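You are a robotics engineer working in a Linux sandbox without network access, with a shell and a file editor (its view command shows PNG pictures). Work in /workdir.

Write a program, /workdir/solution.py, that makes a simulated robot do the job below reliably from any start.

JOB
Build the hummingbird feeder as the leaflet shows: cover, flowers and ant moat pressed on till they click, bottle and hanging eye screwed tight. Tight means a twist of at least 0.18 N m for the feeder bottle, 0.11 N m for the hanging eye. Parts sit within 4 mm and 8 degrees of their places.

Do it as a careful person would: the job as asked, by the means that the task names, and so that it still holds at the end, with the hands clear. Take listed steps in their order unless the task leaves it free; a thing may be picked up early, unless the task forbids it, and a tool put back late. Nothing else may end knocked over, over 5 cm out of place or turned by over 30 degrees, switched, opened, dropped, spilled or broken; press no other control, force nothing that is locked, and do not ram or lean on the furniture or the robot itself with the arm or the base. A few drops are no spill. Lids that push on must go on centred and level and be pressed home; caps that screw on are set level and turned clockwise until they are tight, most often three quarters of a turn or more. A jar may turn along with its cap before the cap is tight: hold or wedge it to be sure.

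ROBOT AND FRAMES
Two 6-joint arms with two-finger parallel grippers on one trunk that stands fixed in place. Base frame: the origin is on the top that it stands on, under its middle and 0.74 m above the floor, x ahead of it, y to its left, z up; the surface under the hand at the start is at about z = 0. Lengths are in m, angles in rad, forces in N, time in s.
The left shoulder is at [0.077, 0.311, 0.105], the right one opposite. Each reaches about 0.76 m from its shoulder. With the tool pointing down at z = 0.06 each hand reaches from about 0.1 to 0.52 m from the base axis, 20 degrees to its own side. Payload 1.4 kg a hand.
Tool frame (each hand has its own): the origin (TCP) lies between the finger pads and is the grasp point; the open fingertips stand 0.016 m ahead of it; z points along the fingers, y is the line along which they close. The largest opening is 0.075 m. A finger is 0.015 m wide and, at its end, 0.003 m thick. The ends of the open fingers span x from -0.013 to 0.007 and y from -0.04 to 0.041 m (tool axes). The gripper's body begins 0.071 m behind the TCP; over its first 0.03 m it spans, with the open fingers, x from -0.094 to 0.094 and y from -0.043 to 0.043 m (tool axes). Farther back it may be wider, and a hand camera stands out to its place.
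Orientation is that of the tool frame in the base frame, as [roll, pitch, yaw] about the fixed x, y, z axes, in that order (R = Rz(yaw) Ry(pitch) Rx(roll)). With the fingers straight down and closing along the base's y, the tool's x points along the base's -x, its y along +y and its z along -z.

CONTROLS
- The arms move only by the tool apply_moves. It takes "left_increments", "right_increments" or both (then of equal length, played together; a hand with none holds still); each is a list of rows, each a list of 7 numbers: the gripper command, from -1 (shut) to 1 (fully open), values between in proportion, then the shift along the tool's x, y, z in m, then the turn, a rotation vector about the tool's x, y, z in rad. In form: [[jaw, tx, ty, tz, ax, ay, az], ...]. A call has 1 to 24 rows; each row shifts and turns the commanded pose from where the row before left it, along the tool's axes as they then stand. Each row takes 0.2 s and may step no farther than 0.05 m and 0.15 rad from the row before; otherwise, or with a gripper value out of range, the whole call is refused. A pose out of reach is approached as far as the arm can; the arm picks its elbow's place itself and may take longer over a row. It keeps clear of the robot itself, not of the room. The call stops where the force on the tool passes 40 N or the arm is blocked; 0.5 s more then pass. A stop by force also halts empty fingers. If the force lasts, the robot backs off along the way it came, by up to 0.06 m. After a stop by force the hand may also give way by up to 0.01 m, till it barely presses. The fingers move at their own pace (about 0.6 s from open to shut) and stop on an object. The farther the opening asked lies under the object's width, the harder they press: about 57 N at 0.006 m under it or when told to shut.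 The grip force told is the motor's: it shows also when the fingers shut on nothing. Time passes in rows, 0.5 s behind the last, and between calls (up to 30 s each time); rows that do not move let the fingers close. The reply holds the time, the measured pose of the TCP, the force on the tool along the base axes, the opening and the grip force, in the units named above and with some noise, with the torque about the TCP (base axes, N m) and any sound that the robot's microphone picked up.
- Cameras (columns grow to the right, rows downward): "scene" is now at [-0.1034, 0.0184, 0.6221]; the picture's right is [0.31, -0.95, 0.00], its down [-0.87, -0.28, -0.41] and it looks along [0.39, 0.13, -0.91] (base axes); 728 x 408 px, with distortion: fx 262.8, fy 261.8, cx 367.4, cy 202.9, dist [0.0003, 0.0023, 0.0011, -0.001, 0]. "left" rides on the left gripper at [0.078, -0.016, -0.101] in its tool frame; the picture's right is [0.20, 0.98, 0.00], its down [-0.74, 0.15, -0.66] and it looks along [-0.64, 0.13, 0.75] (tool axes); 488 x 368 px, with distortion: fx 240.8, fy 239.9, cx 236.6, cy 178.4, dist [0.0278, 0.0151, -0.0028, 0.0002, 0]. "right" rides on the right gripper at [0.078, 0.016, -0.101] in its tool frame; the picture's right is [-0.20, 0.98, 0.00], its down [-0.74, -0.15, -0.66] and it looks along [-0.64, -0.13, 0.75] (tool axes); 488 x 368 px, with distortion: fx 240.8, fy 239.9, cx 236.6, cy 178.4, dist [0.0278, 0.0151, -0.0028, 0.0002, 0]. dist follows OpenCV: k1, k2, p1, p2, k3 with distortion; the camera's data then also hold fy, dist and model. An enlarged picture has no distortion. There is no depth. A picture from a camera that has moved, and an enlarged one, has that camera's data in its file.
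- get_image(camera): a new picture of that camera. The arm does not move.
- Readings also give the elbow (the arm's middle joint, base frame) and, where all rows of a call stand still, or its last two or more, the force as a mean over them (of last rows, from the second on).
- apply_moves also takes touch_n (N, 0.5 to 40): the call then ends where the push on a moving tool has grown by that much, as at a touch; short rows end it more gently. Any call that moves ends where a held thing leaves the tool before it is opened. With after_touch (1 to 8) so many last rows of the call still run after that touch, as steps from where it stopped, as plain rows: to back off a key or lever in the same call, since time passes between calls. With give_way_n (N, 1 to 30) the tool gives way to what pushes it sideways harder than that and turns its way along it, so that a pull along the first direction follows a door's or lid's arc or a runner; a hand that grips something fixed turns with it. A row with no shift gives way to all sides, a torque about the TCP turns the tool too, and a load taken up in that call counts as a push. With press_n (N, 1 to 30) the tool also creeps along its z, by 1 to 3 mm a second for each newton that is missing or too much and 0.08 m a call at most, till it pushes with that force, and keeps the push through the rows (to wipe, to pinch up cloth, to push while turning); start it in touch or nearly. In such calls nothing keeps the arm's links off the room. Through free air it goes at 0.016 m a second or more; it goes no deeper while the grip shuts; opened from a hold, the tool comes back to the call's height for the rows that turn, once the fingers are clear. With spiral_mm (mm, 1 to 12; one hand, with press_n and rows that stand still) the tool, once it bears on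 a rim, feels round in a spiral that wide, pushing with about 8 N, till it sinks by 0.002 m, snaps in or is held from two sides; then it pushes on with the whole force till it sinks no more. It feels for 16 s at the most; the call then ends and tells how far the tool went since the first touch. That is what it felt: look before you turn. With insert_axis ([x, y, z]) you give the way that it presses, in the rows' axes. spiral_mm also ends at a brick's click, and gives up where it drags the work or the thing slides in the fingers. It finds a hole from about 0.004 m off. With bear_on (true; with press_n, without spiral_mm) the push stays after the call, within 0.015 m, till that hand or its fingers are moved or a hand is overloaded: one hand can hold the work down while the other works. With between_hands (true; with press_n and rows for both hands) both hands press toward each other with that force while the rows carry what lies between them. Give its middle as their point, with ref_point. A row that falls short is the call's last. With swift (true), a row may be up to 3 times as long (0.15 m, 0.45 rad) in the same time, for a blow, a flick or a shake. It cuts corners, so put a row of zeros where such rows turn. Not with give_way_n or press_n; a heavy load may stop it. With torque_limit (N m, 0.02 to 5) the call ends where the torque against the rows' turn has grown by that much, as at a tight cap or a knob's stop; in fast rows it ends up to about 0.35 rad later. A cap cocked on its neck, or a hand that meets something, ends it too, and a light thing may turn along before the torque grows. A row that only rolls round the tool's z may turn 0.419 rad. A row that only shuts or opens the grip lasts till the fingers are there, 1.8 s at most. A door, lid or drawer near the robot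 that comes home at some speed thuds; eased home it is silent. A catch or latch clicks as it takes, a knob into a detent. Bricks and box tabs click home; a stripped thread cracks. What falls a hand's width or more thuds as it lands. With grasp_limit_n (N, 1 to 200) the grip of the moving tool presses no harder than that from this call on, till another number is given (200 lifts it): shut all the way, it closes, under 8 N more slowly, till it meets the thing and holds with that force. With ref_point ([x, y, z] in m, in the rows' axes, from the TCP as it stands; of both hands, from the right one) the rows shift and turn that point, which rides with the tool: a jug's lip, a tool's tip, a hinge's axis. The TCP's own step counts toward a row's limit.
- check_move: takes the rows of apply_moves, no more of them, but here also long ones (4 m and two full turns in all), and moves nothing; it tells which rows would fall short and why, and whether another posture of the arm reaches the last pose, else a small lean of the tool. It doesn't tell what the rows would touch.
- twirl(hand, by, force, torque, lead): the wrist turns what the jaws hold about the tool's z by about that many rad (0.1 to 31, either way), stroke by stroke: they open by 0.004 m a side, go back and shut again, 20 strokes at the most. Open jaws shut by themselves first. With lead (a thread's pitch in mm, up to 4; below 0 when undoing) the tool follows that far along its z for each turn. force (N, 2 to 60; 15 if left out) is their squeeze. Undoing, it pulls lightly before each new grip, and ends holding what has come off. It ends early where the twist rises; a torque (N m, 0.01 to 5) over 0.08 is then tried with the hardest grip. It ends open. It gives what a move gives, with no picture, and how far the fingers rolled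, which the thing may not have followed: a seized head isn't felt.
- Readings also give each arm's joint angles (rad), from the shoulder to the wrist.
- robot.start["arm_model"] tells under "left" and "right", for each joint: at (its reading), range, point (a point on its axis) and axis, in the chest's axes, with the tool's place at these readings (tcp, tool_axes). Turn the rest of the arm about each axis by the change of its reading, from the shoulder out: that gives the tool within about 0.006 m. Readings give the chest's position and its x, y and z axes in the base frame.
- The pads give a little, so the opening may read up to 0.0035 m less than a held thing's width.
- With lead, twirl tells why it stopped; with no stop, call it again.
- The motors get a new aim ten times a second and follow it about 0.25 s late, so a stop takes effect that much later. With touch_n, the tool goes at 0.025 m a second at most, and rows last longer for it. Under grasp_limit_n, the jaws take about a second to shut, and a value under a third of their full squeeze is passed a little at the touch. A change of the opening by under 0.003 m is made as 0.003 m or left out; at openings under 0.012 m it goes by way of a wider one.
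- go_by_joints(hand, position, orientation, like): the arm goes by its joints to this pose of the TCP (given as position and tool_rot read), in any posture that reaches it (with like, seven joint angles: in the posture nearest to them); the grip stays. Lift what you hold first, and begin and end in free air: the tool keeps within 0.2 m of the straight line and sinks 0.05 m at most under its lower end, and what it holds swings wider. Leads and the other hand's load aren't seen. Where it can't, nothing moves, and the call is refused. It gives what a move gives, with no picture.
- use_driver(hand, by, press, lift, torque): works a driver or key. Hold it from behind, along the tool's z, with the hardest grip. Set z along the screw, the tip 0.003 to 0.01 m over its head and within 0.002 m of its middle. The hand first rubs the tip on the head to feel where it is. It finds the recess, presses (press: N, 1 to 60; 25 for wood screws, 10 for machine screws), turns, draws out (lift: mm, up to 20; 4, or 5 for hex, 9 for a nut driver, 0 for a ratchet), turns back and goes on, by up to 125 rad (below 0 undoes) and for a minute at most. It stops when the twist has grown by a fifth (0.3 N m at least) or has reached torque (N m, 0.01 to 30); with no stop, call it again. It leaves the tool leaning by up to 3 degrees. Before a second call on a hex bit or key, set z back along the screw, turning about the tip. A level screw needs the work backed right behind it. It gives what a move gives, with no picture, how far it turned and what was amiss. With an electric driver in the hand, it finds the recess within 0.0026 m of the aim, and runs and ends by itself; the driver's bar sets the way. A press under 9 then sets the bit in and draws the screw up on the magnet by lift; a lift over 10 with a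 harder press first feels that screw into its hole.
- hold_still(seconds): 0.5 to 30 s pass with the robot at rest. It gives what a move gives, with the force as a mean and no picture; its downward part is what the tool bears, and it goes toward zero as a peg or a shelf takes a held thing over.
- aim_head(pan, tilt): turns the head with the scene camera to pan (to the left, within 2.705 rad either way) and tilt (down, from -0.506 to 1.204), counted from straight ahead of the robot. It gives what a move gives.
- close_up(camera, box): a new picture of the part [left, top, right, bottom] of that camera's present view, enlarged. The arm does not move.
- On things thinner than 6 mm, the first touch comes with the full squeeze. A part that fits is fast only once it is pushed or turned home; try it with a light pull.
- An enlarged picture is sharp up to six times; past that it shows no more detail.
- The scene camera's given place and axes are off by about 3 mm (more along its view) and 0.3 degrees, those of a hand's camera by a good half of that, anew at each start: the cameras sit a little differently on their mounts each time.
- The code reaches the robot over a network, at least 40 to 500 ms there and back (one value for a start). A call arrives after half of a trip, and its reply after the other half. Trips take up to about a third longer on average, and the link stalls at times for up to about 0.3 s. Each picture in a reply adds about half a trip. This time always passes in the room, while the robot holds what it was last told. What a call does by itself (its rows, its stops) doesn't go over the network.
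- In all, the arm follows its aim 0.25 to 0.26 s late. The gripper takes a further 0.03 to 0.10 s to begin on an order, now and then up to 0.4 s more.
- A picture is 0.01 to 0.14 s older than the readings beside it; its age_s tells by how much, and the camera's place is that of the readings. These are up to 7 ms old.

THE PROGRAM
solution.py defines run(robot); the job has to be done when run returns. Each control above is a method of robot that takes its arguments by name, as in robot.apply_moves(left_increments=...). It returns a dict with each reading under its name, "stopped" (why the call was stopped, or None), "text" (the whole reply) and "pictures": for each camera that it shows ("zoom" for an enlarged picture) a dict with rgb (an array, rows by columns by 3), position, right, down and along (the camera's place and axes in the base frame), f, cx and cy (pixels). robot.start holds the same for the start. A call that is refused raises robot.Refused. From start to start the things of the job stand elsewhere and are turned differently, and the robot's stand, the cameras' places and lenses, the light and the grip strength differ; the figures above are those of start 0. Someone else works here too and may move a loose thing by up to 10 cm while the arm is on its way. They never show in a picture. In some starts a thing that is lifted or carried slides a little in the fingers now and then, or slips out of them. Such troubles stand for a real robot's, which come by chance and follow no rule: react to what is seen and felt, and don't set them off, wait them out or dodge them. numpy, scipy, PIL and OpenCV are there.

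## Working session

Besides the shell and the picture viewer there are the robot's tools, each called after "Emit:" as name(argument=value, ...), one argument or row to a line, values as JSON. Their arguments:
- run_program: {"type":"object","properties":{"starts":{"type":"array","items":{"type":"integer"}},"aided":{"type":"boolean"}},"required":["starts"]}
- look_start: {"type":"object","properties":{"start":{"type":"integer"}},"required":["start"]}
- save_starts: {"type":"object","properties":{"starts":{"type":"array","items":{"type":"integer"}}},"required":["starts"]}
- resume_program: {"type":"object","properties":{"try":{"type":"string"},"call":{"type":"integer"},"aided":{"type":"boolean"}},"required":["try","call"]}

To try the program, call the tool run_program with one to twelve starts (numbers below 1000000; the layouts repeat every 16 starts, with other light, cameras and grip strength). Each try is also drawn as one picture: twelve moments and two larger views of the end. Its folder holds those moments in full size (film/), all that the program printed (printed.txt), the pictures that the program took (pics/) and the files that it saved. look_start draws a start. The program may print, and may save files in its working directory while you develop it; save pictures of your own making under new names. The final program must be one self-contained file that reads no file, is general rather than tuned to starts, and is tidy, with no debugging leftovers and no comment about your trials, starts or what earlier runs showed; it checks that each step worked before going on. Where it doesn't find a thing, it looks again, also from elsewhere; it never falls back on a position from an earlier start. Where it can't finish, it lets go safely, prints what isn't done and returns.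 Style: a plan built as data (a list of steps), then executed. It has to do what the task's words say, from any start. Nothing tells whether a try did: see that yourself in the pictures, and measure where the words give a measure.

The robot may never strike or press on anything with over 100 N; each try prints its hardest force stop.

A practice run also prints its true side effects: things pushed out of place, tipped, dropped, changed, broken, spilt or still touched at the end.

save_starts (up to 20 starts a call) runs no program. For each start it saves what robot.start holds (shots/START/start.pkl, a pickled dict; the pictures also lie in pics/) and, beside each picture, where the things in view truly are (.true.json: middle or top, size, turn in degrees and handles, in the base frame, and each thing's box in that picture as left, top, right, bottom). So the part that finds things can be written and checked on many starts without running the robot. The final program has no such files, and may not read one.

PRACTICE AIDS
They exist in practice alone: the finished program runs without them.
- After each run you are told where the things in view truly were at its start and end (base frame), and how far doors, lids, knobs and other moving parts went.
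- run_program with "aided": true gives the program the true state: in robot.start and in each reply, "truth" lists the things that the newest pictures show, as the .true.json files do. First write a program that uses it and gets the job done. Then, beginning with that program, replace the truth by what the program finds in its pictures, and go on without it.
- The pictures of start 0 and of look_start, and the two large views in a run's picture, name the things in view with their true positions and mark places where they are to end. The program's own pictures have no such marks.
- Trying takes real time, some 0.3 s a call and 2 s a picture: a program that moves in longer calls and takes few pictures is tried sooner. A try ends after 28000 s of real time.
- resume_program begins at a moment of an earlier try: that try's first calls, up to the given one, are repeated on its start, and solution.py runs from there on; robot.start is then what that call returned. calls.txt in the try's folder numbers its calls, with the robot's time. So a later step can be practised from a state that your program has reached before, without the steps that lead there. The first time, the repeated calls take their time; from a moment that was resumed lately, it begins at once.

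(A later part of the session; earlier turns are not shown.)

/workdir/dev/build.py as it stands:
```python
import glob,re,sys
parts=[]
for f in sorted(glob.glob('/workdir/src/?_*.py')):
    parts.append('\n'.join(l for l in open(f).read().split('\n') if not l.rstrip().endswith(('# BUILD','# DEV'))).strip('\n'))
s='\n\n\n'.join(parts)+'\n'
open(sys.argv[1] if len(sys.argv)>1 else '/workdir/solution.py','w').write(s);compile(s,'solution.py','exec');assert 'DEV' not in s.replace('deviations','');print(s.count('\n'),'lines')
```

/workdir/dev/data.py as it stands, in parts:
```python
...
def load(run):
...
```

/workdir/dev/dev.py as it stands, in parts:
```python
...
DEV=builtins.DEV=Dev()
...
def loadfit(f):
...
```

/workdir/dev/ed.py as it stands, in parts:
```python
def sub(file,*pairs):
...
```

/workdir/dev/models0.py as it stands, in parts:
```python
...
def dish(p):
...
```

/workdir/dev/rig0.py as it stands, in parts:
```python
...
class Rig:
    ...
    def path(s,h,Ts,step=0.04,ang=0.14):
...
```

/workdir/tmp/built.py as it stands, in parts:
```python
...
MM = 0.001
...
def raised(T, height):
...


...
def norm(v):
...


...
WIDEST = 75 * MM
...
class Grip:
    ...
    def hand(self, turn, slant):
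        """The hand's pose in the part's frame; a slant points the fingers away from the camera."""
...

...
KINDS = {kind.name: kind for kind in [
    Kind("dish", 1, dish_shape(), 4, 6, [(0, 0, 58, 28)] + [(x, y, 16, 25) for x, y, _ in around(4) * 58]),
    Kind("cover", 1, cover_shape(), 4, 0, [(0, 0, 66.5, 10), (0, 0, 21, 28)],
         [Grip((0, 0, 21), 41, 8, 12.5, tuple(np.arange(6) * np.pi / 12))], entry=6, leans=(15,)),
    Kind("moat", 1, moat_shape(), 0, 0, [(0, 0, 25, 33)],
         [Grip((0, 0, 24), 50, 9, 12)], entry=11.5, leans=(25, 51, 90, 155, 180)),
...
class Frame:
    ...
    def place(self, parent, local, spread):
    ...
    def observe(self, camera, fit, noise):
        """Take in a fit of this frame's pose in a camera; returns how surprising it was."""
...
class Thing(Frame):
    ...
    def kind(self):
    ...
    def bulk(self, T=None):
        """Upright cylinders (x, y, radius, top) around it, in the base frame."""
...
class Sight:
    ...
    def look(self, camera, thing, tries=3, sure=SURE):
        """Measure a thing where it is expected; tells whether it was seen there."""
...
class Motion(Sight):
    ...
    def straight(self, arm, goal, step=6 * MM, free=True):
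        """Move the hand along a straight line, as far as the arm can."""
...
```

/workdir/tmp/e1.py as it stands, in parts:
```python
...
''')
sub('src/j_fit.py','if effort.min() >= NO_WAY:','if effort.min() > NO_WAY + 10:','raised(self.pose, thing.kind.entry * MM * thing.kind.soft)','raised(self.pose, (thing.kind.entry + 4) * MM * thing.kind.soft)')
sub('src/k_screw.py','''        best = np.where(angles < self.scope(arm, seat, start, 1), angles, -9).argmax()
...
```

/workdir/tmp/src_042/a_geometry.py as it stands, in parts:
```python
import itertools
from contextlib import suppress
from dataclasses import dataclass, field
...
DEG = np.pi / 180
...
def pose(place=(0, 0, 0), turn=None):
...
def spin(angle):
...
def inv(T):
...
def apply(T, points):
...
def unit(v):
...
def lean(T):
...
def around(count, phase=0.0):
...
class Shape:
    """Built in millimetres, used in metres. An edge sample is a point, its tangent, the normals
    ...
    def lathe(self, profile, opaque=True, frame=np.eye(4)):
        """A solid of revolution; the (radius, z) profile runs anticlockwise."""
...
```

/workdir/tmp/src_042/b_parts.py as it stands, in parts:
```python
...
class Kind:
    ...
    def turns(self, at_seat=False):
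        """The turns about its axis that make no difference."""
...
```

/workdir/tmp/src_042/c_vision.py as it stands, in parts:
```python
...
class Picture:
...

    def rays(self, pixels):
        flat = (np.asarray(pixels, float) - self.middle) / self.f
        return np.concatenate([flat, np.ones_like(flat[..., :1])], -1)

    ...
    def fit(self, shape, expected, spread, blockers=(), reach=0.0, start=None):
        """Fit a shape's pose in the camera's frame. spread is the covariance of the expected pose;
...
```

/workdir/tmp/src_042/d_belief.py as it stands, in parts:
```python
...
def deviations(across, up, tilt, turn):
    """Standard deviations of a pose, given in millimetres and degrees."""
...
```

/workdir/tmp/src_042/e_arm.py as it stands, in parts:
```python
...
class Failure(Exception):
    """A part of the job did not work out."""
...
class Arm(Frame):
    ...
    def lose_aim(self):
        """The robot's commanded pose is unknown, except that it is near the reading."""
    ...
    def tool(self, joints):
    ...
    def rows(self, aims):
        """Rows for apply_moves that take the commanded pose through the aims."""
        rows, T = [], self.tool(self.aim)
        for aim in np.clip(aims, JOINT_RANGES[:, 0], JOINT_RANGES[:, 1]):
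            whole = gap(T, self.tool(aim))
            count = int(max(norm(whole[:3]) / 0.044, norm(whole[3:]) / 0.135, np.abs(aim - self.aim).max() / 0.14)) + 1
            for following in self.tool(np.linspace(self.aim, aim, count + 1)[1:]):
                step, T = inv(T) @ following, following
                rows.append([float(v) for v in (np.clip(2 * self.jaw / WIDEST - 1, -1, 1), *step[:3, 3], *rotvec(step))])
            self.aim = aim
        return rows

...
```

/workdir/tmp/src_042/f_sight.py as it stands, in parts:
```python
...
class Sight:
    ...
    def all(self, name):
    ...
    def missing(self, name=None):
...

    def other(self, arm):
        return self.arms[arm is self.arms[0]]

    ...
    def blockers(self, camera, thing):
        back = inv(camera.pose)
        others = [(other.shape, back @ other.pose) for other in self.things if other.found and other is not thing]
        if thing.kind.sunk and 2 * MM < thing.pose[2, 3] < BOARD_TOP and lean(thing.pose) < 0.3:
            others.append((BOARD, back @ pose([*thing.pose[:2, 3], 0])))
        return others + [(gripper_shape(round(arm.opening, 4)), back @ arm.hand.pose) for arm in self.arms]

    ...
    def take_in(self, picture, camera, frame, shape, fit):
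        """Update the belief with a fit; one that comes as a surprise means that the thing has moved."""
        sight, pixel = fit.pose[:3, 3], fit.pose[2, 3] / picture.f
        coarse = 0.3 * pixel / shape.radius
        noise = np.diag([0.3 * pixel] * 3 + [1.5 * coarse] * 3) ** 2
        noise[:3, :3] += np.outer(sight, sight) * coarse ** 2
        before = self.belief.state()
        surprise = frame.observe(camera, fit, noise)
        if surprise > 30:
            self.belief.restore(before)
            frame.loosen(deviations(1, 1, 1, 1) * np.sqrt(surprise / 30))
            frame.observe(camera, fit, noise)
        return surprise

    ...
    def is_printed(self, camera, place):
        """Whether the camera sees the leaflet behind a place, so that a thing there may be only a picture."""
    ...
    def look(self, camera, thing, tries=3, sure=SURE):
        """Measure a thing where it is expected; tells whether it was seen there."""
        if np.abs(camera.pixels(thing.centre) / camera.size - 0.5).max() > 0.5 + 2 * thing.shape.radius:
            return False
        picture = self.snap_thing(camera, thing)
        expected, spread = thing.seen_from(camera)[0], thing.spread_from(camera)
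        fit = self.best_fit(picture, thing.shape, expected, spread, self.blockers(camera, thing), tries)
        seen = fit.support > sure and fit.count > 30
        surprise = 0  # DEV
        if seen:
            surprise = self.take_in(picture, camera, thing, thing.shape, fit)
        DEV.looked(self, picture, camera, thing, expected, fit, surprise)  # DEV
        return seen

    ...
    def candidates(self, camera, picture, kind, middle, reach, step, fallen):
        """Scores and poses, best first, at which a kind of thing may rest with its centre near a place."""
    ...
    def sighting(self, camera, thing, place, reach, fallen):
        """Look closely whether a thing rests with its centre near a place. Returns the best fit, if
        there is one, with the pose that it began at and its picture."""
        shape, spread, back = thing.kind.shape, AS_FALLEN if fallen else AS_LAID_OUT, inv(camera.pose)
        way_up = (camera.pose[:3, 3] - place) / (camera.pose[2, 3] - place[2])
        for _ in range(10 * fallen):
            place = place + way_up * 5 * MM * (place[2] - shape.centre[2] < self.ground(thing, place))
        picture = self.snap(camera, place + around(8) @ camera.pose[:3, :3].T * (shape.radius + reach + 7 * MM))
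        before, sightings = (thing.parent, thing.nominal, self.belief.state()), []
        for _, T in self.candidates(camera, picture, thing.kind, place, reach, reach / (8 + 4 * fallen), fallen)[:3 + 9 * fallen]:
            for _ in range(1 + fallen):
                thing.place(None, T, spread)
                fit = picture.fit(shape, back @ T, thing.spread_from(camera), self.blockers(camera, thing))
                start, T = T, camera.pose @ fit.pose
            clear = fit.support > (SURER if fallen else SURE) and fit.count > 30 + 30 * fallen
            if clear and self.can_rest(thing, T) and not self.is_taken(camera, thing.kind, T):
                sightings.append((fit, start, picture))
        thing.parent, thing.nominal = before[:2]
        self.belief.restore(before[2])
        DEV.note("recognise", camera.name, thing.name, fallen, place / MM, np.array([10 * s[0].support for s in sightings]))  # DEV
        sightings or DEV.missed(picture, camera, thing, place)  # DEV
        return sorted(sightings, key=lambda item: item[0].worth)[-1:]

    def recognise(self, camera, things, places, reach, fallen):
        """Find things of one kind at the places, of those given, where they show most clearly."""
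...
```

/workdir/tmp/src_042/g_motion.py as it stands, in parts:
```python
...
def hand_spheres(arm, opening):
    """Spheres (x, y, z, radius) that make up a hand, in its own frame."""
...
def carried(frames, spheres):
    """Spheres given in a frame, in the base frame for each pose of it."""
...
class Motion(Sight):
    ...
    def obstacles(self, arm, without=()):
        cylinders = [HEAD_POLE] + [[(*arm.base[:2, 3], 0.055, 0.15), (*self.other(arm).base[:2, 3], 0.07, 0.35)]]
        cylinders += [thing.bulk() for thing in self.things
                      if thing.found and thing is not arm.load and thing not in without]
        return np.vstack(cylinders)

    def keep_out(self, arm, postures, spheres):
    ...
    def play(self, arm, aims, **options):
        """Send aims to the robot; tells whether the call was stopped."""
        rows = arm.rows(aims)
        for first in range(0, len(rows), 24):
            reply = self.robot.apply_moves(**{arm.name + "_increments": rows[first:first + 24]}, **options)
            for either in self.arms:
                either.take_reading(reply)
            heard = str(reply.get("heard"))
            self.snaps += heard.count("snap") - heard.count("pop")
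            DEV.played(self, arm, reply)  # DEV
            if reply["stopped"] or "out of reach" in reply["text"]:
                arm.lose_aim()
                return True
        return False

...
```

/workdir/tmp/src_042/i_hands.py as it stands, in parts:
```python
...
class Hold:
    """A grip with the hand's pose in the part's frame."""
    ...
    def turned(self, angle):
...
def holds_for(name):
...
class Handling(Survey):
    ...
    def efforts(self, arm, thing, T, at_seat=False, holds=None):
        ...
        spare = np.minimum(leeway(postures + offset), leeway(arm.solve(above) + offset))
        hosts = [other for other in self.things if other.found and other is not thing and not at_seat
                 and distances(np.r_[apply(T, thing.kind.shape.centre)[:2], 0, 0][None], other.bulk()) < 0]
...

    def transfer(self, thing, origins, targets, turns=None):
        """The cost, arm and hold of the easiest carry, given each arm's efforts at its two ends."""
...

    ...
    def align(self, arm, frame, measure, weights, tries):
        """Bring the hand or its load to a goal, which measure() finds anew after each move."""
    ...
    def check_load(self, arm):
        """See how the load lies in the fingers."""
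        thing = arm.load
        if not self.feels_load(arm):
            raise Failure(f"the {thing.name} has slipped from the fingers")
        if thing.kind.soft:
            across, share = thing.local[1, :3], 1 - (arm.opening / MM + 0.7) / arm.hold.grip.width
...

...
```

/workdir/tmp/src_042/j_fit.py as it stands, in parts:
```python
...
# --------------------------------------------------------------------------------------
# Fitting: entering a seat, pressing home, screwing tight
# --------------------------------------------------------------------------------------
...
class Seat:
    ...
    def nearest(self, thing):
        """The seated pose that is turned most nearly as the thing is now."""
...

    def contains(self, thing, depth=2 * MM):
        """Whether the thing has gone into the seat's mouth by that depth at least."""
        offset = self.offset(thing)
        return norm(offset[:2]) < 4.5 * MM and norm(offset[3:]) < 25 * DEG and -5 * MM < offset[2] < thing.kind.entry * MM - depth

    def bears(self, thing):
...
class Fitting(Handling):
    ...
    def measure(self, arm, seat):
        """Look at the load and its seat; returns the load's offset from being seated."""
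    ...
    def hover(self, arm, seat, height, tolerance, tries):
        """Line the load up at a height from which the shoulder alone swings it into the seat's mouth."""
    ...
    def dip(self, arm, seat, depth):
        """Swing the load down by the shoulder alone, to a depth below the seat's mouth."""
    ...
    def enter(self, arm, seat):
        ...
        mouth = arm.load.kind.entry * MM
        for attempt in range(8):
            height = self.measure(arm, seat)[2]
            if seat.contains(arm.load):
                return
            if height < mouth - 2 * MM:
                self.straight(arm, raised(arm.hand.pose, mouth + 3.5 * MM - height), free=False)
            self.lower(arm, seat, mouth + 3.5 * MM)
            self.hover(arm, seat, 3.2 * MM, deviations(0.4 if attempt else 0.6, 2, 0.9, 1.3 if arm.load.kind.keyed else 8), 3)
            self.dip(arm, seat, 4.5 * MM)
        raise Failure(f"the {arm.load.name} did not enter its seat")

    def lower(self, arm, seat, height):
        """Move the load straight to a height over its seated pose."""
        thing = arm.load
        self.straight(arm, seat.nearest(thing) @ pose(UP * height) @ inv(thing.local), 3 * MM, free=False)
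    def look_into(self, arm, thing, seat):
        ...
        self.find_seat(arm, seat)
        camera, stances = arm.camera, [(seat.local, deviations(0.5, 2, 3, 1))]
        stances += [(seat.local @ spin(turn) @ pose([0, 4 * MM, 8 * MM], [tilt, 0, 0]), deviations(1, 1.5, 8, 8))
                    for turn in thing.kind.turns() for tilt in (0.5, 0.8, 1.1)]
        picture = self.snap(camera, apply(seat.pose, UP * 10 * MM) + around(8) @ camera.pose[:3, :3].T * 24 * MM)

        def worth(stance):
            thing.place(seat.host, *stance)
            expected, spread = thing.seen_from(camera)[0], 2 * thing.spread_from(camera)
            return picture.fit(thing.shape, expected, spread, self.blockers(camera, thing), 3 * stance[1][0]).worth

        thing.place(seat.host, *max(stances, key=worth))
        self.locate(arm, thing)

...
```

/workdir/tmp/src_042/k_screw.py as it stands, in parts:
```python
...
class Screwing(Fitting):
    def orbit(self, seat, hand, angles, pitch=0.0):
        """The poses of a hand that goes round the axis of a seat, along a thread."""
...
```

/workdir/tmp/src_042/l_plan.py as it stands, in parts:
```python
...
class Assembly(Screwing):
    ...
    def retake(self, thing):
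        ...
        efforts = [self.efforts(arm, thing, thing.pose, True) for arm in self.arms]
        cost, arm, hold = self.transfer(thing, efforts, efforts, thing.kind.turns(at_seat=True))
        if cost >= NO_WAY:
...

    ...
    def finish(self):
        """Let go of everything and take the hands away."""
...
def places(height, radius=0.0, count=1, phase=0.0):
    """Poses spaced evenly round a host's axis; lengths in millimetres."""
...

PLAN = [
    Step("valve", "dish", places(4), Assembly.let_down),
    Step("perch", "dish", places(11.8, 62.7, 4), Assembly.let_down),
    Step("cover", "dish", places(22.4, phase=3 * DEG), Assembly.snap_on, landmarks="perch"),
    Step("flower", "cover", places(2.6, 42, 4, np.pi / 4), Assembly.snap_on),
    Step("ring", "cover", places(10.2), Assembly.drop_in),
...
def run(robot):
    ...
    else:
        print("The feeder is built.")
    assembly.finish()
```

View /workdir/tmp/a.png

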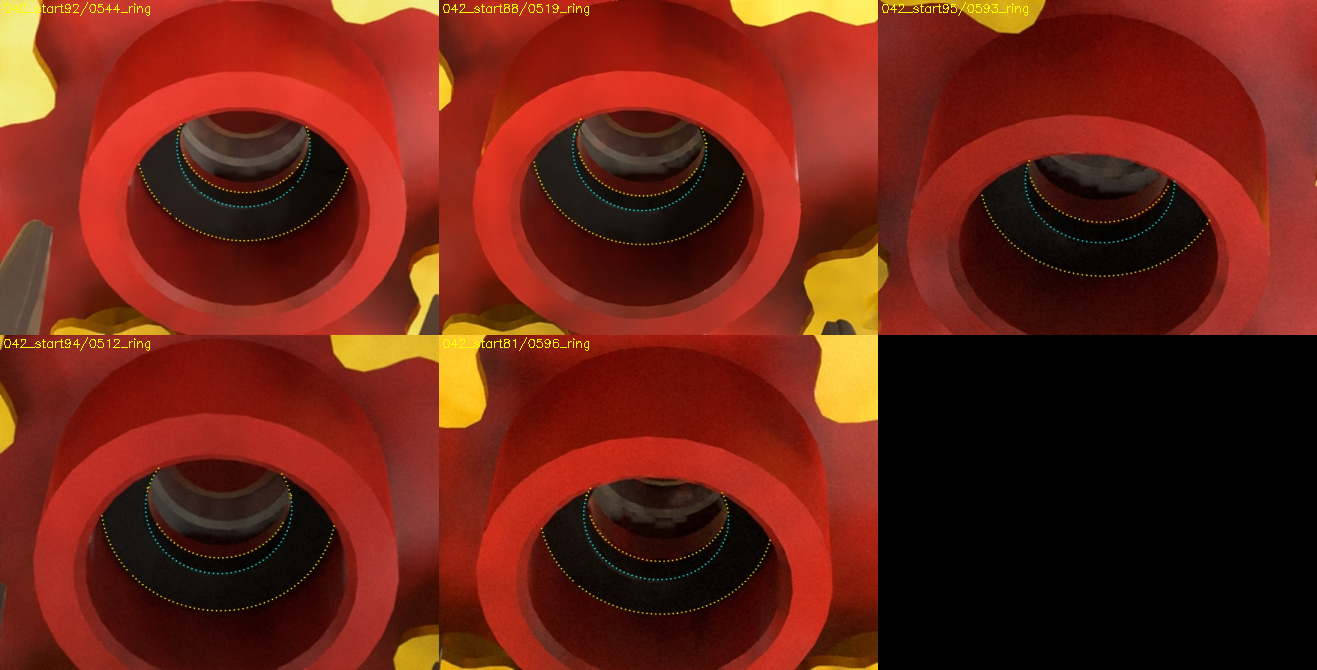

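```bash
cd /workdir && cat > tmp/rf.py <<'E'
import sys,glob,re;sys.path.insert(0,'/workdir/dev')
from dev import *
from l_plan import *
F=[]
for r in sorted(glob.glob('runs/042_start*')+glob.glob('runs/035_start*')):
    if not os.path.exists(r+'/log.txt'): continue
    for l in open(r+'/log.txt'):
        if ' off ring' in l and 'start60' not in r: F.append(loadfit(f'{r}/fits/{int(l.split()[0]):04d}_ring.pkl'))
def test(ri,ro,h,tilt,z=2):
    sh=Shape("black", 0.6).lathe([(ri, 0), (ro, 0), (ro, h), (ri, h)]);out=[]
    for d in F:
        C=dict(d['others'])['cover'];T=C@pose(UP*10.2*MM);R=np.kron(np.eye(2),C[:3,:3])
        f=d['P'].fit(sh,T,R@np.diag(deviations(0.7,z,tilt,1)**2)@R.T,d['block'],1.5*MM)
        g=gap(np.eye(4),inv(T)@f.pose);toeye=unit(inv(T)[:3,3]*[1,1,0])
        out.append([f.support,g[:3]@toeye/MM,g[2]/MM,g[3:]@np.cross(UP,toeye)/DEG])
    out=np.array(out);print(ri,ro,h,tilt,out.mean(0).round(2),out.std(0).round(2),out[:,0].min().round(2))
for tilt in (0.2,4):
  for ri,ro,h in [(9,14.5,4),(9.3,14.5,4),(8.7,14.5,4),(9,14.8,4),(9,14.2,4),(9,14.5,3.5),(9,14.5,4.5),(8.7,14.8,4),(9,15,4)]: test(ri,ro,h,tilt)
E
python3 tmp/rf.py
```

```text
9 14.5 4 0.2 [ 0.79  0.18 -0.36  0.08] [0.04 0.47 0.77 0.29] 0.69
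9.3 14.5 4 0.2 [ 0.73  0.24 -0.26 -0.12] [0.06 0.98 0.72 0.21] 0.63
8.7 14.5 4 0.2 [ 0.64  1.17  1.01 -0.12] [0.07 0.65 0.64 0.16] 0.55
9 14.8 4 0.2 [ 0.8  -0.43 -1.59  0.14] [0.08 0.75 0.33 0.08] 0.68
9 14.2 4 0.2 [ 0.82  1.85  2.3  -0.34] [0.03 0.62 0.25 0.11] 0.76
9 14.5 3.5 0.2 [0.83 1.46 1.59 0.46] [0.04 0.79 0.67 0.17] 0.71
9 14.5 4.5 0.2 [ 0.71  0.71 -0.21  0.24] [0.08 0.88 1.06 0.28] 0.53
8.7 14.8 4 0.2 [ 0.45  0.32  0.08 -0.09] [0.18 1.16 1.45 0.23] 0.19
9 15 4 0.2 [ 0.71 -0.94 -2.38 -0.06] [0.09 0.5  0.68 0.15] 0.53
9 14.5 4 4 [0.8  0.83 0.1  3.38] [0.04 0.47 0.63 1.04] 0.73
9.3 14.5 4 4 [ 0.76  0.53  0.05 -0.71] [0.08 1.26 1.13 2.69] 0.54
8.7 14.5 4 4 [0.64 1.01 0.83 0.62] [0.09 0.73 0.7  2.17] 0.48
9 14.8 4 4 [ 0.8  -0.7  -1.9   0.43] [0.1  0.93 0.49 1.24] 0.66
9 14.2 4 4 [ 0.84  1.8   2.34 -1.23] [0.03 0.6  0.24 0.31] 0.78
9 14.5 3.5 4 [0.83 1.9  2.   2.32] [0.04 0.83 0.47 0.75] 0.71
9 14.5 4.5 4 [ 0.69  0.98 -0.14  4.12] [0.11 0.77 1.23 2.65] 0.5
8.7 14.8 4 4 [ 0.45  0.17 -0.26 -1.77] [0.07 0.64 1.14 3.68] 0.24
9 15 4 4 [ 0.69 -1.02 -2.35 -0.48] [0.09 0.78 0.94 1.17] 0.49
```

```bash
cd /workdir && cat > tmp/rf2.py <<'E'
import sys,glob,re;sys.path.insert(0,'/workdir/dev')
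from dev import *
from l_plan import *
fs=sorted(glob.glob('runs/03[89]_start*/fits/*_ring.pkl')+glob.glob('runs/04[01]_start*/fits/*_ring.pkl'))+['runs/035_start60/fits/0572_ring.pkl']+sorted(glob.glob('runs/035_start55/fits/058[5-9]_ring.pkl'))
for r in sorted(glob.glob('runs/042_start*')):
    for l in open(r+'/log.txt'):
        if ' off ring' in l: fs.append(f'{r}/fits/{int(l.split()[0]):04d}_ring.pkl')
sh=KINDS['ring'].shape
for fn in fs:
    d=loadfit(fn);C=dict(d['others'])['cover'];T=C@pose(UP*10.2*MM);R=np.kron(np.eye(2),C[:3,:3])
    f=d['P'].fit(sh,T,2*R@np.diag(deviations(0.5,1,0.7,1)**2)@R.T,d['block'],1.5*MM)
    T=[d['P'].fit(sh,T@spin(t)@pose([0,4*MM,8*MM],[tilt,0,0]),2*R@np.diag(deviations(1,1.5,8,8)**2)@R.T,d['block'],3*MM) for t in KINDS['ring'].turns() for tilt in (0.5,0.8,1.1)]
    b=max(T,key=lambda f:f.worth)
    print(fn[5:],'flat %.2f %d'%(f.support,f.count),'best %.2f %d tilt %.0f'%(b.support,b.count,lean(inv(C)@b.pose)/DEG), 'logged tilt %.0f sup %.2f'%(lean(inv(C)@d['fit'])/DEG,d['support']))
E
python3 tmp/rf2.py
```

```text
038_start55/fits/0593_ring.pkl flat 0.17 154 best 0.79 137 tilt 47 logged tilt 47 sup 0.74
038_start55/fits/0611_ring.pkl flat 0.19 132 best 0.87 248 tilt 47 logged tilt 47 sup 0.88
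038_start55/fits/0636_ring.pkl flat 0.17 132 best 0.88 251 tilt 46 logged tilt 46 sup 0.82
038_start55/fits/0658_ring.pkl flat 0.09 119 best 0.85 246 tilt 47 logged tilt 47 sup 0.79
038_start55/fits/0681_ring.pkl flat 0.13 126 best 0.87 249 tilt 47 logged tilt 47 sup 0.79
039_start55/fits/0593_ring.pkl flat 0.13 146 best 0.73 132 tilt 48 logged tilt 47 sup 0.74
039_start55/fits/0611_ring.pkl flat 0.10 101 best 0.83 248 tilt 45 logged tilt 45 sup 0.83
039_start55/fits/0632_ring.pkl flat 0.06 122 best 0.88 252 tilt 46 logged tilt 46 sup 0.88
040_start55/fits/0593_ring.pkl flat 0.12 148 best 0.71 140 tilt 47 logged tilt 47 sup 0.78
040_start55/fits/0612_ring.pkl flat 0.79 202 best 0.77 191 tilt 5 logged tilt 3 sup 0.78
041_start60/fits/0575_ring.pkl flat 0.19 184 best 0.85 304 tilt 56 logged tilt 56 sup 0.86
041_start60/fits/0595_ring.pkl flat 0.09 145 best 0.84 283 tilt 49 logged tilt 49 sup 0.82
041_start60/fits/0619_ring.pkl flat 0.79 162 best 0.34 260 tilt 24 logged tilt 3 sup 0.80
035_start60/fits/0572_ring.pkl flat 0.16 211 best 0.81 294 tilt 56 logged tilt 20 sup 0.59
035_start55/fits/0587_ring.pkl flat 0.11 162 best 0.76 137 tilt 47 logged tilt 16 sup 0.33
035_start55/fits/0588_ring.pkl flat 0.10 149 best 0.79 138 tilt 47 logged tilt 17 sup 0.35
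035_start55/fits/0589_ring.pkl flat 0.18 192 best 0.71 147 tilt 65 logged tilt 4 sup 0.42
042_start81/fits/0596_ring.pkl flat 0.71 138 best 0.33 165 tilt 46 logged tilt 3 sup 0.73
042_start88/fits/0519_ring.pkl flat 0.79 185 best 0.82 171 tilt 4 logged tilt 4 sup 0.82
042_start92/fits/0544_ring.pkl flat 0.81 183 best 0.32 196 tilt 46 logged tilt 5 sup 0.82
042_start94/fits/0512_ring.pkl flat 0.77 188 best 0.35 277 tilt 30 logged tilt 4 sup 0.77
042_start95/fits/0593_ring.pkl flat 0.81 171 best 0.40 225 tilt 26 logged tilt 3 sup 0.79
```

```bash
cd /workdir && cat dev/ed.py && cat > tmp/e.py <<'E'
import sys;sys.path.insert(0,'/workdir/dev')
from ed import sub
sub('src/j_fit.py',
'''        camera, stances = arm.camera, [(seat.local, deviations(0.5, 2, 3, 1))]
        stances += [(seat.local @ spin(turn) @ pose([0, 4 * MM, 8 * MM], [tilt, 0, 0]), deviations(1, 1.5, 8, 8))
                    for turn in thing.kind.turns() for tilt in (0.5, 0.8, 1.1)]
''','''        camera, roughly = arm.camera, deviations(1, 1.5, 8, 8)
        thing.place(seat.host, seat.local, deviations(0.5, 1, 0.7, 1))
        if self.look(camera, thing):
            return
        stances = [seat.local @ spin(turn) @ pose([0, 4 * MM, 8 * MM], [tilt, 0, 0])
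                   for turn in thing.kind.turns() for tilt in (0.5, 0.8, 1.1)]
''',
'thing.place(seat.host, *stance)','thing.place(seat.host, stance, roughly)',
'3 * stance[1][0]).worth','3 * MM).worth',
'thing.place(seat.host, *max(stances, key=worth))','thing.place(seat.host, max(stances, key=worth), roughly)',
'''        for attempt in range(8):
            height = self.measure(arm, seat)[2]
            if seat.contains(arm.load):
                return
            if height < mouth - 2 * MM:
                self.straight(arm, raised(arm.hand.pose, mouth + 3.5 * MM - height), free=False)
            self.lower(arm, seat, mouth + 3.5 * MM)
            self.hover(arm, seat, 3.2 * MM, deviations(0.4 if attempt else 0.6, 2, 0.9, 1.3 if arm.load.kind.keyed else 8), 3)
            self.dip(arm, seat, 4.5 * MM)
''','''        for attempt in range(8):
            offset = self.measure(arm, seat)
            if norm(offset[:2]) < 0.7 * MM and -2 * MM < offset[2] - mouth < -0.7 * MM:
                self.dip(arm, seat, 5 * MM)
                offset = self.measure(arm, seat)
            if seat.contains(arm.load):
                return
            if offset[2] < mouth - 2 * MM:
                self.straight(arm, raised(arm.hand.pose, mouth + 3.5 * MM - offset[2]), free=False)
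            self.lower(arm, seat, mouth + 3.5 * MM)
            tolerance = deviations(0.4 if attempt else 0.6, 2, 0.9, 1.3 if arm.load.kind.keyed else 8)
            self.hover(arm, seat, 3.2 * MM, tolerance, 3)
            self.dip(arm, seat, 4.5 * MM)
''')
E
python3 tmp/e.py; python3 dev/build.py tmp/built.py; awk 'length>120{print FILENAME":"FNR": "length}' src/*.py | wc -l; grep -v "# DEV" src/*.py | awk -F: '{l=length($0)-length($1)-1; if(l>120) print}'; python3 -m pyflakes tmp/built.py 2>&1 | head
```

```text
def sub(file,*pairs):
    p='/workdir/'+file;s=open(p).read()
    for a,b in zip(pairs[::2],pairs[1::2]):
        if isinstance(a,tuple):
            i=s.index(a[0]);j=s.index(a[1],i+1) if a[1] else len(s);s=s[:i]+b+s[j:]
        else:
            assert s.count(a)>=1,('missing',a);s=s.replace(a,b)
    open(p,'w').write(s)
2360 lines
20
src/e_arm.py:        return pose(reply[self.name + "_position"], Rotation.from_euler("xyz", reply[self.name + "_tool_rot"]).as_matrix())
src/e_arm.py:                rows.append([float(v) for v in (np.clip(2 * self.jaw / WIDEST - 1, -1, 1), *step[:3, 3], *rotvec(step))])
src/f_sight.py:        cylinders = np.vstack([np.zeros(4)] + [other.bulk() for other in self.things if other.found and other is not thing])
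src/f_sight.py:        for _, T in self.candidates(camera, picture, thing.kind, place, reach, reach / (8 + 4 * fallen), fallen)[:3 + 9 * fallen]:
src/f_sight.py:                if all(norm(place - other) > 20 * MM for other in places) and not (fallen and self.is_printed(camera, place)):
src/f_sight.py:            self.recognise(camera, self.missing(name), places[:KINDS[name].count + 6], (15 if fallen else 8) * MM, fallen)
src/g_motion.py:        zones += [(either.base[0, 3], either.base[1, 3] + y, 0.046, 0.058) for either in self.arms for y in (-0.076, 0, 0.076)]
src/g_motion.py:        mine, theirs = carried(hands, hand_spheres(arm, opening)), carried(other.hand.pose, hand_spheres(other, other.opening))
src/g_motion.py:                corners[1:3] += self.random.normal([0, -0.7, -0.2, 0, 0, 0], 0.5, (2, 6)) * self.random.choice([0.05, 0.12, 0.3])
src/i_hands.py:        return total.min(), self.arms[arm], holds_for(thing.name)[hold].turned((thing.kind.turns() if turns is None else turns)[turn])
src/i_hands.py:        jig = [(x, y, 0.045, 0) for x, y, _ in apply(dish.pose, np.vstack([around(4, np.pi / 4) * 0.085, around(4) * 0.06]))]
src/i_hands.py:        efforts = np.array([self.efforts(arm, thing, T, at_seat, [Hold(arm.hold.grip, 0, inv(thing.local))])[0] for T in poses])
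src/j_fit.py:        return norm(offset[:2]) < 4.5 * MM and norm(offset[3:]) < 25 * DEG and -5 * MM < offset[2] < thing.kind.entry * MM - depth
src/j_fit.py:        self.align(arm, thing, goal, (np.eye(6) - np.outer(swing - np.eye(6)[2], np.eye(6)[2])) / tolerance[:, None], tries)
src/k_screw.py:        hands = self.orbit(seat, thing.pose @ holds[best].hand, np.linspace(-angles[best], 0, int(abs(angles[best]) / 0.12) + 2))
src/l_plan.py:            thing.place(seat.host, inv(seat.host.pose) @ raised(seat.nearest(thing), entry * MM / 4), deviations(1, entry / 4, 3, 4))
python3.13: No module named pyflakes
```

```bash
cd /workdir && cat > tmp/e.py <<'E'
import sys;sys.path.insert(0,'/workdir/dev')
from ed import sub
sub('src/a_geometry.py','import itertools\n','''"""Builds the hummingbird feeder as its leaflet shows.

PLAN, at the end of this file, lists the steps, and run() carries them out in order.

The arms' readings are too coarse for the fits, so the hands are guided by sight: models of the
parts are fitted to the edges in enlarged pictures, and one Kalman filter keeps track of the parts
and of the errors of arms and cameras. A snap joint counts as closed once its click is heard, a
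thread once the twist has risen, and a part as fitted once it is seen in its place with the hand
off it. After a failure the hands get clear, whatever is missing is searched for, and the step is
tried again.
"""

import itertools
''')
sub('src/e_arm.py',
'''        return pose(reply[self.name + "_position"], Rotation.from_euler("xyz", reply[self.name + "_tool_rot"]).as_matrix())
''','''        turn = Rotation.from_euler("xyz", reply[self.name + "_tool_rot"])
        return pose(reply[self.name + "_position"], turn.as_matrix())
''',
'''        rows, T = [], self.tool(self.aim)
''','''        rows, T, jaw = [], self.tool(self.aim), np.clip(2 * self.jaw / WIDEST - 1, -1, 1)
''',
'(np.clip(2 * self.jaw / WIDEST - 1, -1, 1), *step','(jaw, *step')
sub('src/f_sight.py',
'''    def other(self, arm):
''','''    def besides(self, *some):
        """The things that are found, except for some."""
        return [thing for thing in self.things if thing.found and thing not in some]

    def other(self, arm):
''',
'[(other.shape, back @ other.pose) for other in self.things if other.found and other is not thing]','[(other.shape, back @ other.pose) for other in self.besides(thing)]',
'[other.bulk() for other in self.things if other.found and other is not thing]','[other.bulk() for other in self.besides(thing)]',
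'''        for _, T in self.candidates(camera, picture, thing.kind, place, reach, reach / (8 + 4 * fallen), fallen)[:3 + 9 * fallen]:
            for _ in range(1 + fallen):
''','''        steps, tries, rounds, edges = (12, 12, 2, 60) if fallen else (8, 3, 1, 30)
        for _, T in self.candidates(camera, picture, thing.kind, place, reach, reach / steps, fallen)[:tries]:
            for _ in range(rounds):
''','fit.count > 30 + 30 * fallen','fit.count > edges',
'''                if all(norm(place - other) > 20 * MM for other in places) and not (fallen and self.is_printed(camera, place)):
                    places.append(place)
            self.recognise(camera, self.missing(name), places[:KINDS[name].count + 6], (15 if fallen else 8) * MM, fallen)
''','''                new = all(norm(place - other) > 20 * MM for other in places)
                if new and not (fallen and self.is_printed(camera, place)):
                    places.append(place)
            reach = (15 if fallen else 8) * MM
            self.recognise(camera, self.missing(name), places[:KINDS[name].count + 6], reach, fallen)
''')
sub('src/g_motion.py',
'''        cylinders += [thing.bulk() for thing in self.things
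                      if thing.found and thing is not arm.load and thing not in without]
        return np.vstack(cylinders)
''','''        return np.vstack(cylinders + [thing.bulk() for thing in self.besides(arm.load, *without)])
''',
'''0.046, 0.058) for either in self.arms for y in (-0.076, 0, 0.076)]''','''0.046, 0.058)
                  for either in self.arms for y in (-0.076, 0, 0.076)]''',
'''        mine, theirs = carried(hands, hand_spheres(arm, opening)), carried(other.hand.pose, hand_spheres(other, other.opening))
''','''        mine = carried(hands, hand_spheres(arm, opening))
        theirs = carried(other.hand.pose, hand_spheres(other, other.opening))
''',
'''                corners[1:3] += self.random.normal([0, -0.7, -0.2, 0, 0, 0], 0.5, (2, 6)) * self.random.choice([0.05, 0.12, 0.3])
''','''                mostly_up = self.random.normal([0, -0.7, -0.2, 0, 0, 0], 0.5, (2, 6))
                corners[1:3] += mostly_up * self.random.choice([0.05, 0.12, 0.3])
''',
'''            reply = self.robot.apply_moves(**{arm.name + "_increments": rows[first:first + 24]}, **options)
''','''            try:
                reply = self.robot.apply_moves(**{arm.name + "_increments": rows[first:first + 24]}, **options)
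            except self.robot.Refused as refusal:
                arm.lose_aim()
                raise Failure(f"the {arm.name} arm refused a move") from refusal
''')
sub('src/i_hands.py',
'''        return total.min(), self.arms[arm], holds_for(thing.name)[hold].turned((thing.kind.turns() if turns is None else turns)[turn])
''','''        return total.min(), self.arms[arm], holds_for(thing.name)[hold].turned(thing.kind.turns(at_seat)[turn])
''','def transfer(self, thing, origins, targets, turns=None):','def transfer(self, thing, origins, targets, at_seat=False):',
'''        jig = [(x, y, 0.045, 0) for x, y, _ in apply(dish.pose, np.vstack([around(4, np.pi / 4) * 0.085, around(4) * 0.06]))]
''','''        corners_and_sides = np.vstack([around(4, np.pi / 4) * 0.085, around(4) * 0.06])
        jig = [(x, y, 0.045, 0) for x, y, _ in apply(dish.pose, corners_and_sides)]
''',
'''        thing = arm.load
        efforts = np.array([self.efforts(arm, thing, T, at_seat, [Hold(arm.hold.grip, 0, inv(thing.local))])[0] for T in poses])
''','''        thing = arm.load
        as_held = Hold(arm.hold.grip, 0, inv(thing.local))
        efforts = np.array([self.efforts(arm, thing, T, at_seat, [as_held])[0] for T in poses])
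''',
'hosts = [other for other in self.things if other.found and other is not thing and not at_seat','hosts = [other for other in self.besides(thing) if not at_seat')
sub('src/j_fit.py','entering a seat, pressing home, screwing tight','entering a seat and pressing home',
'''    def contains(self, thing, depth=2 * MM):
        """Whether the thing has gone into the seat's mouth by that depth at least."""
        offset = self.offset(thing)
        return norm(offset[:2]) < 4.5 * MM and norm(offset[3:]) < 25 * DEG and -5 * MM < offset[2] < thing.kind.entry * MM - depth
''','''    def contains(self, thing):
        """Whether the thing has gone into the seat's mouth."""
        offset = self.offset(thing)
        lined_up = norm(offset[:2]) < 4.5 * MM and norm(offset[3:]) < 25 * DEG
        return lined_up and -5 < offset[2] / MM < thing.kind.entry - 2
''',
'''        self.align(arm, thing, goal, (np.eye(6) - np.outer(swing - np.eye(6)[2], np.eye(6)[2])) / tolerance[:, None], tries)
''','''        off_the_swing = np.eye(6) - np.outer(swing - np.eye(6)[2], np.eye(6)[2])
        self.align(arm, thing, goal, off_the_swing / tolerance[:, None], tries)
''')
sub('src/k_screw.py',
'''        hands = self.orbit(seat, thing.pose @ holds[best].hand, np.linspace(-angles[best], 0, int(abs(angles[best]) / 0.12) + 2))
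''','''        way_back = np.linspace(-angles[best], 0, int(abs(angles[best]) / 0.12) + 2)
        hands = self.orbit(seat, thing.pose @ holds[best].hand, way_back)
''')
sub('src/l_plan.py',
'self.transfer(thing, efforts, efforts, thing.kind.turns(at_seat=True))','self.transfer(thing, efforts, efforts, at_seat=True)',
'''            thing.place(seat.host, inv(seat.host.pose) @ raised(seat.nearest(thing), entry * MM / 4), deviations(1, entry / 4, 3, 4))
''','''            part_way_in = raised(seat.nearest(thing), entry * MM / 4)
            thing.place(seat.host, inv(seat.host.pose) @ part_way_in, deviations(1, entry / 4, 3, 4))
''',
'PLAN = [\n','# The cover is set a little anticlockwise, because tightening the bottle drags it clockwise.\nPLAN = [\n',
'''        print("The feeder is built.")
    assembly.finish()''','''        print("The feeder is built.")
    finally:
        assembly.finish()''')
E
python3 tmp/e.py; python3 dev/build.py tmp/built.py; awk 'length>120' tmp/built.py; cat > tmp/un.py <<'E'
import ast,re,collections,builtins
s=open('/workdir/tmp/built.py').read();t=ast.parse(s)
words=collections.Counter(n.id if isinstance(n,ast.Name) else n.attr for n in ast.walk(t) if isinstance(n,(ast.Name,ast.Attribute)) and isinstance(n.ctx,ast.Load))
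for n in ast.walk(t):
    if isinstance(n,(ast.FunctionDef,ast.ClassDef)) and not words[n.name] and not n.name.startswith('__'): print('unused def',n.name)
    if isinstance(n,ast.Attribute) and isinstance(n.ctx,ast.Store) and not words[n.attr]: print('unused attr',n.attr)
for n in t.body:
    if isinstance(n,ast.Assign):
        for x in ast.walk(n):
            if isinstance(x,ast.Name) and isinstance(x.ctx,ast.Store) and not words[x.id]: print('unused const',x.id)
G={};exec(s,G)
for f in ast.walk(t):
    if isinstance(f,ast.FunctionDef):
        st={x.id for x in ast.walk(f) if isinstance(x,ast.Name) and isinstance(x.ctx,ast.Store)}|{a.arg for x in ast.walk(f) if isinstance(x,ast.arguments) for a in x.args+x.kwonlyargs+[y for y in (x.vararg,x.kwarg) if y]}
        ld={x.id for x in ast.walk(f) if isinstance(x,ast.Name) and isinstance(x.ctx,ast.Load)}
        for v in st-ld-{'_','self'}: print('unused local',f.name,v)
        for v in ld-st-set(G)-set(dir(builtins)): print('free?',f.name,v,end='; ')
E
python3 tmp/un.py
```

```text
2393 lines
unused def run
unused def rays
unused const _
free? run failure; unused local look surprise
free? route rated; free? play refusal; free? trim solution; free? hover goal; free? look_into worth; unused local let_down step
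unused local drop_in step
unused local snap_on step
free? rated self; free? rated ends; free? rated arm; free? rated cylinders; free? goal height; free? goal swing; free? goal seat; free? goal self; free? goal thing; free? goal arm; free? worth roughly; free? worth seat; free? worth self; free? worth thing; free? worth picture; free? worth camera; free? solution weighted; free? solution wanted; 
```

```bash
cd /workdir && cat > tmp/e.py <<'E'
import sys;sys.path.insert(0,'/workdir/dev')
from ed import sub
sub('src/c_vision.py',('    def rays(self','    def contains(self'),'')
sub('src/f_sight.py','''        surprise = 0  # DEV
        if seen:
            surprise = self.take_in(''','''        DEV.surprise = 0  # DEV
        if seen:
            self.take_in(''','expected, fit, surprise)  # DEV','expected, fit, DEV.surprise)  # DEV',
'''            frame.observe(camera, fit, noise)
        return surprise
''','''            frame.observe(camera, fit, noise)
        DEV.surprise = surprise  # DEV
''')
E
python3 tmp/e.py; python3 dev/build.py tmp/built.py; python3 tmp/un.py | grep unused | cut -c1-80; rm -rf tmp/src_043; cp -r src tmp/src_043; sync; cat solution.py
```

```text
2388 lines
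unused def run
unused const _
free? run failure; free? route rated; free? play refusal; free? trim solution; f
unused local drop_in step
unused local snap_on step
import sys;sys.path.insert(0,'/workdir/dev')
from dev import *
from l_plan import *
DEV.maxfails=4

DEV.maxfails=12
```

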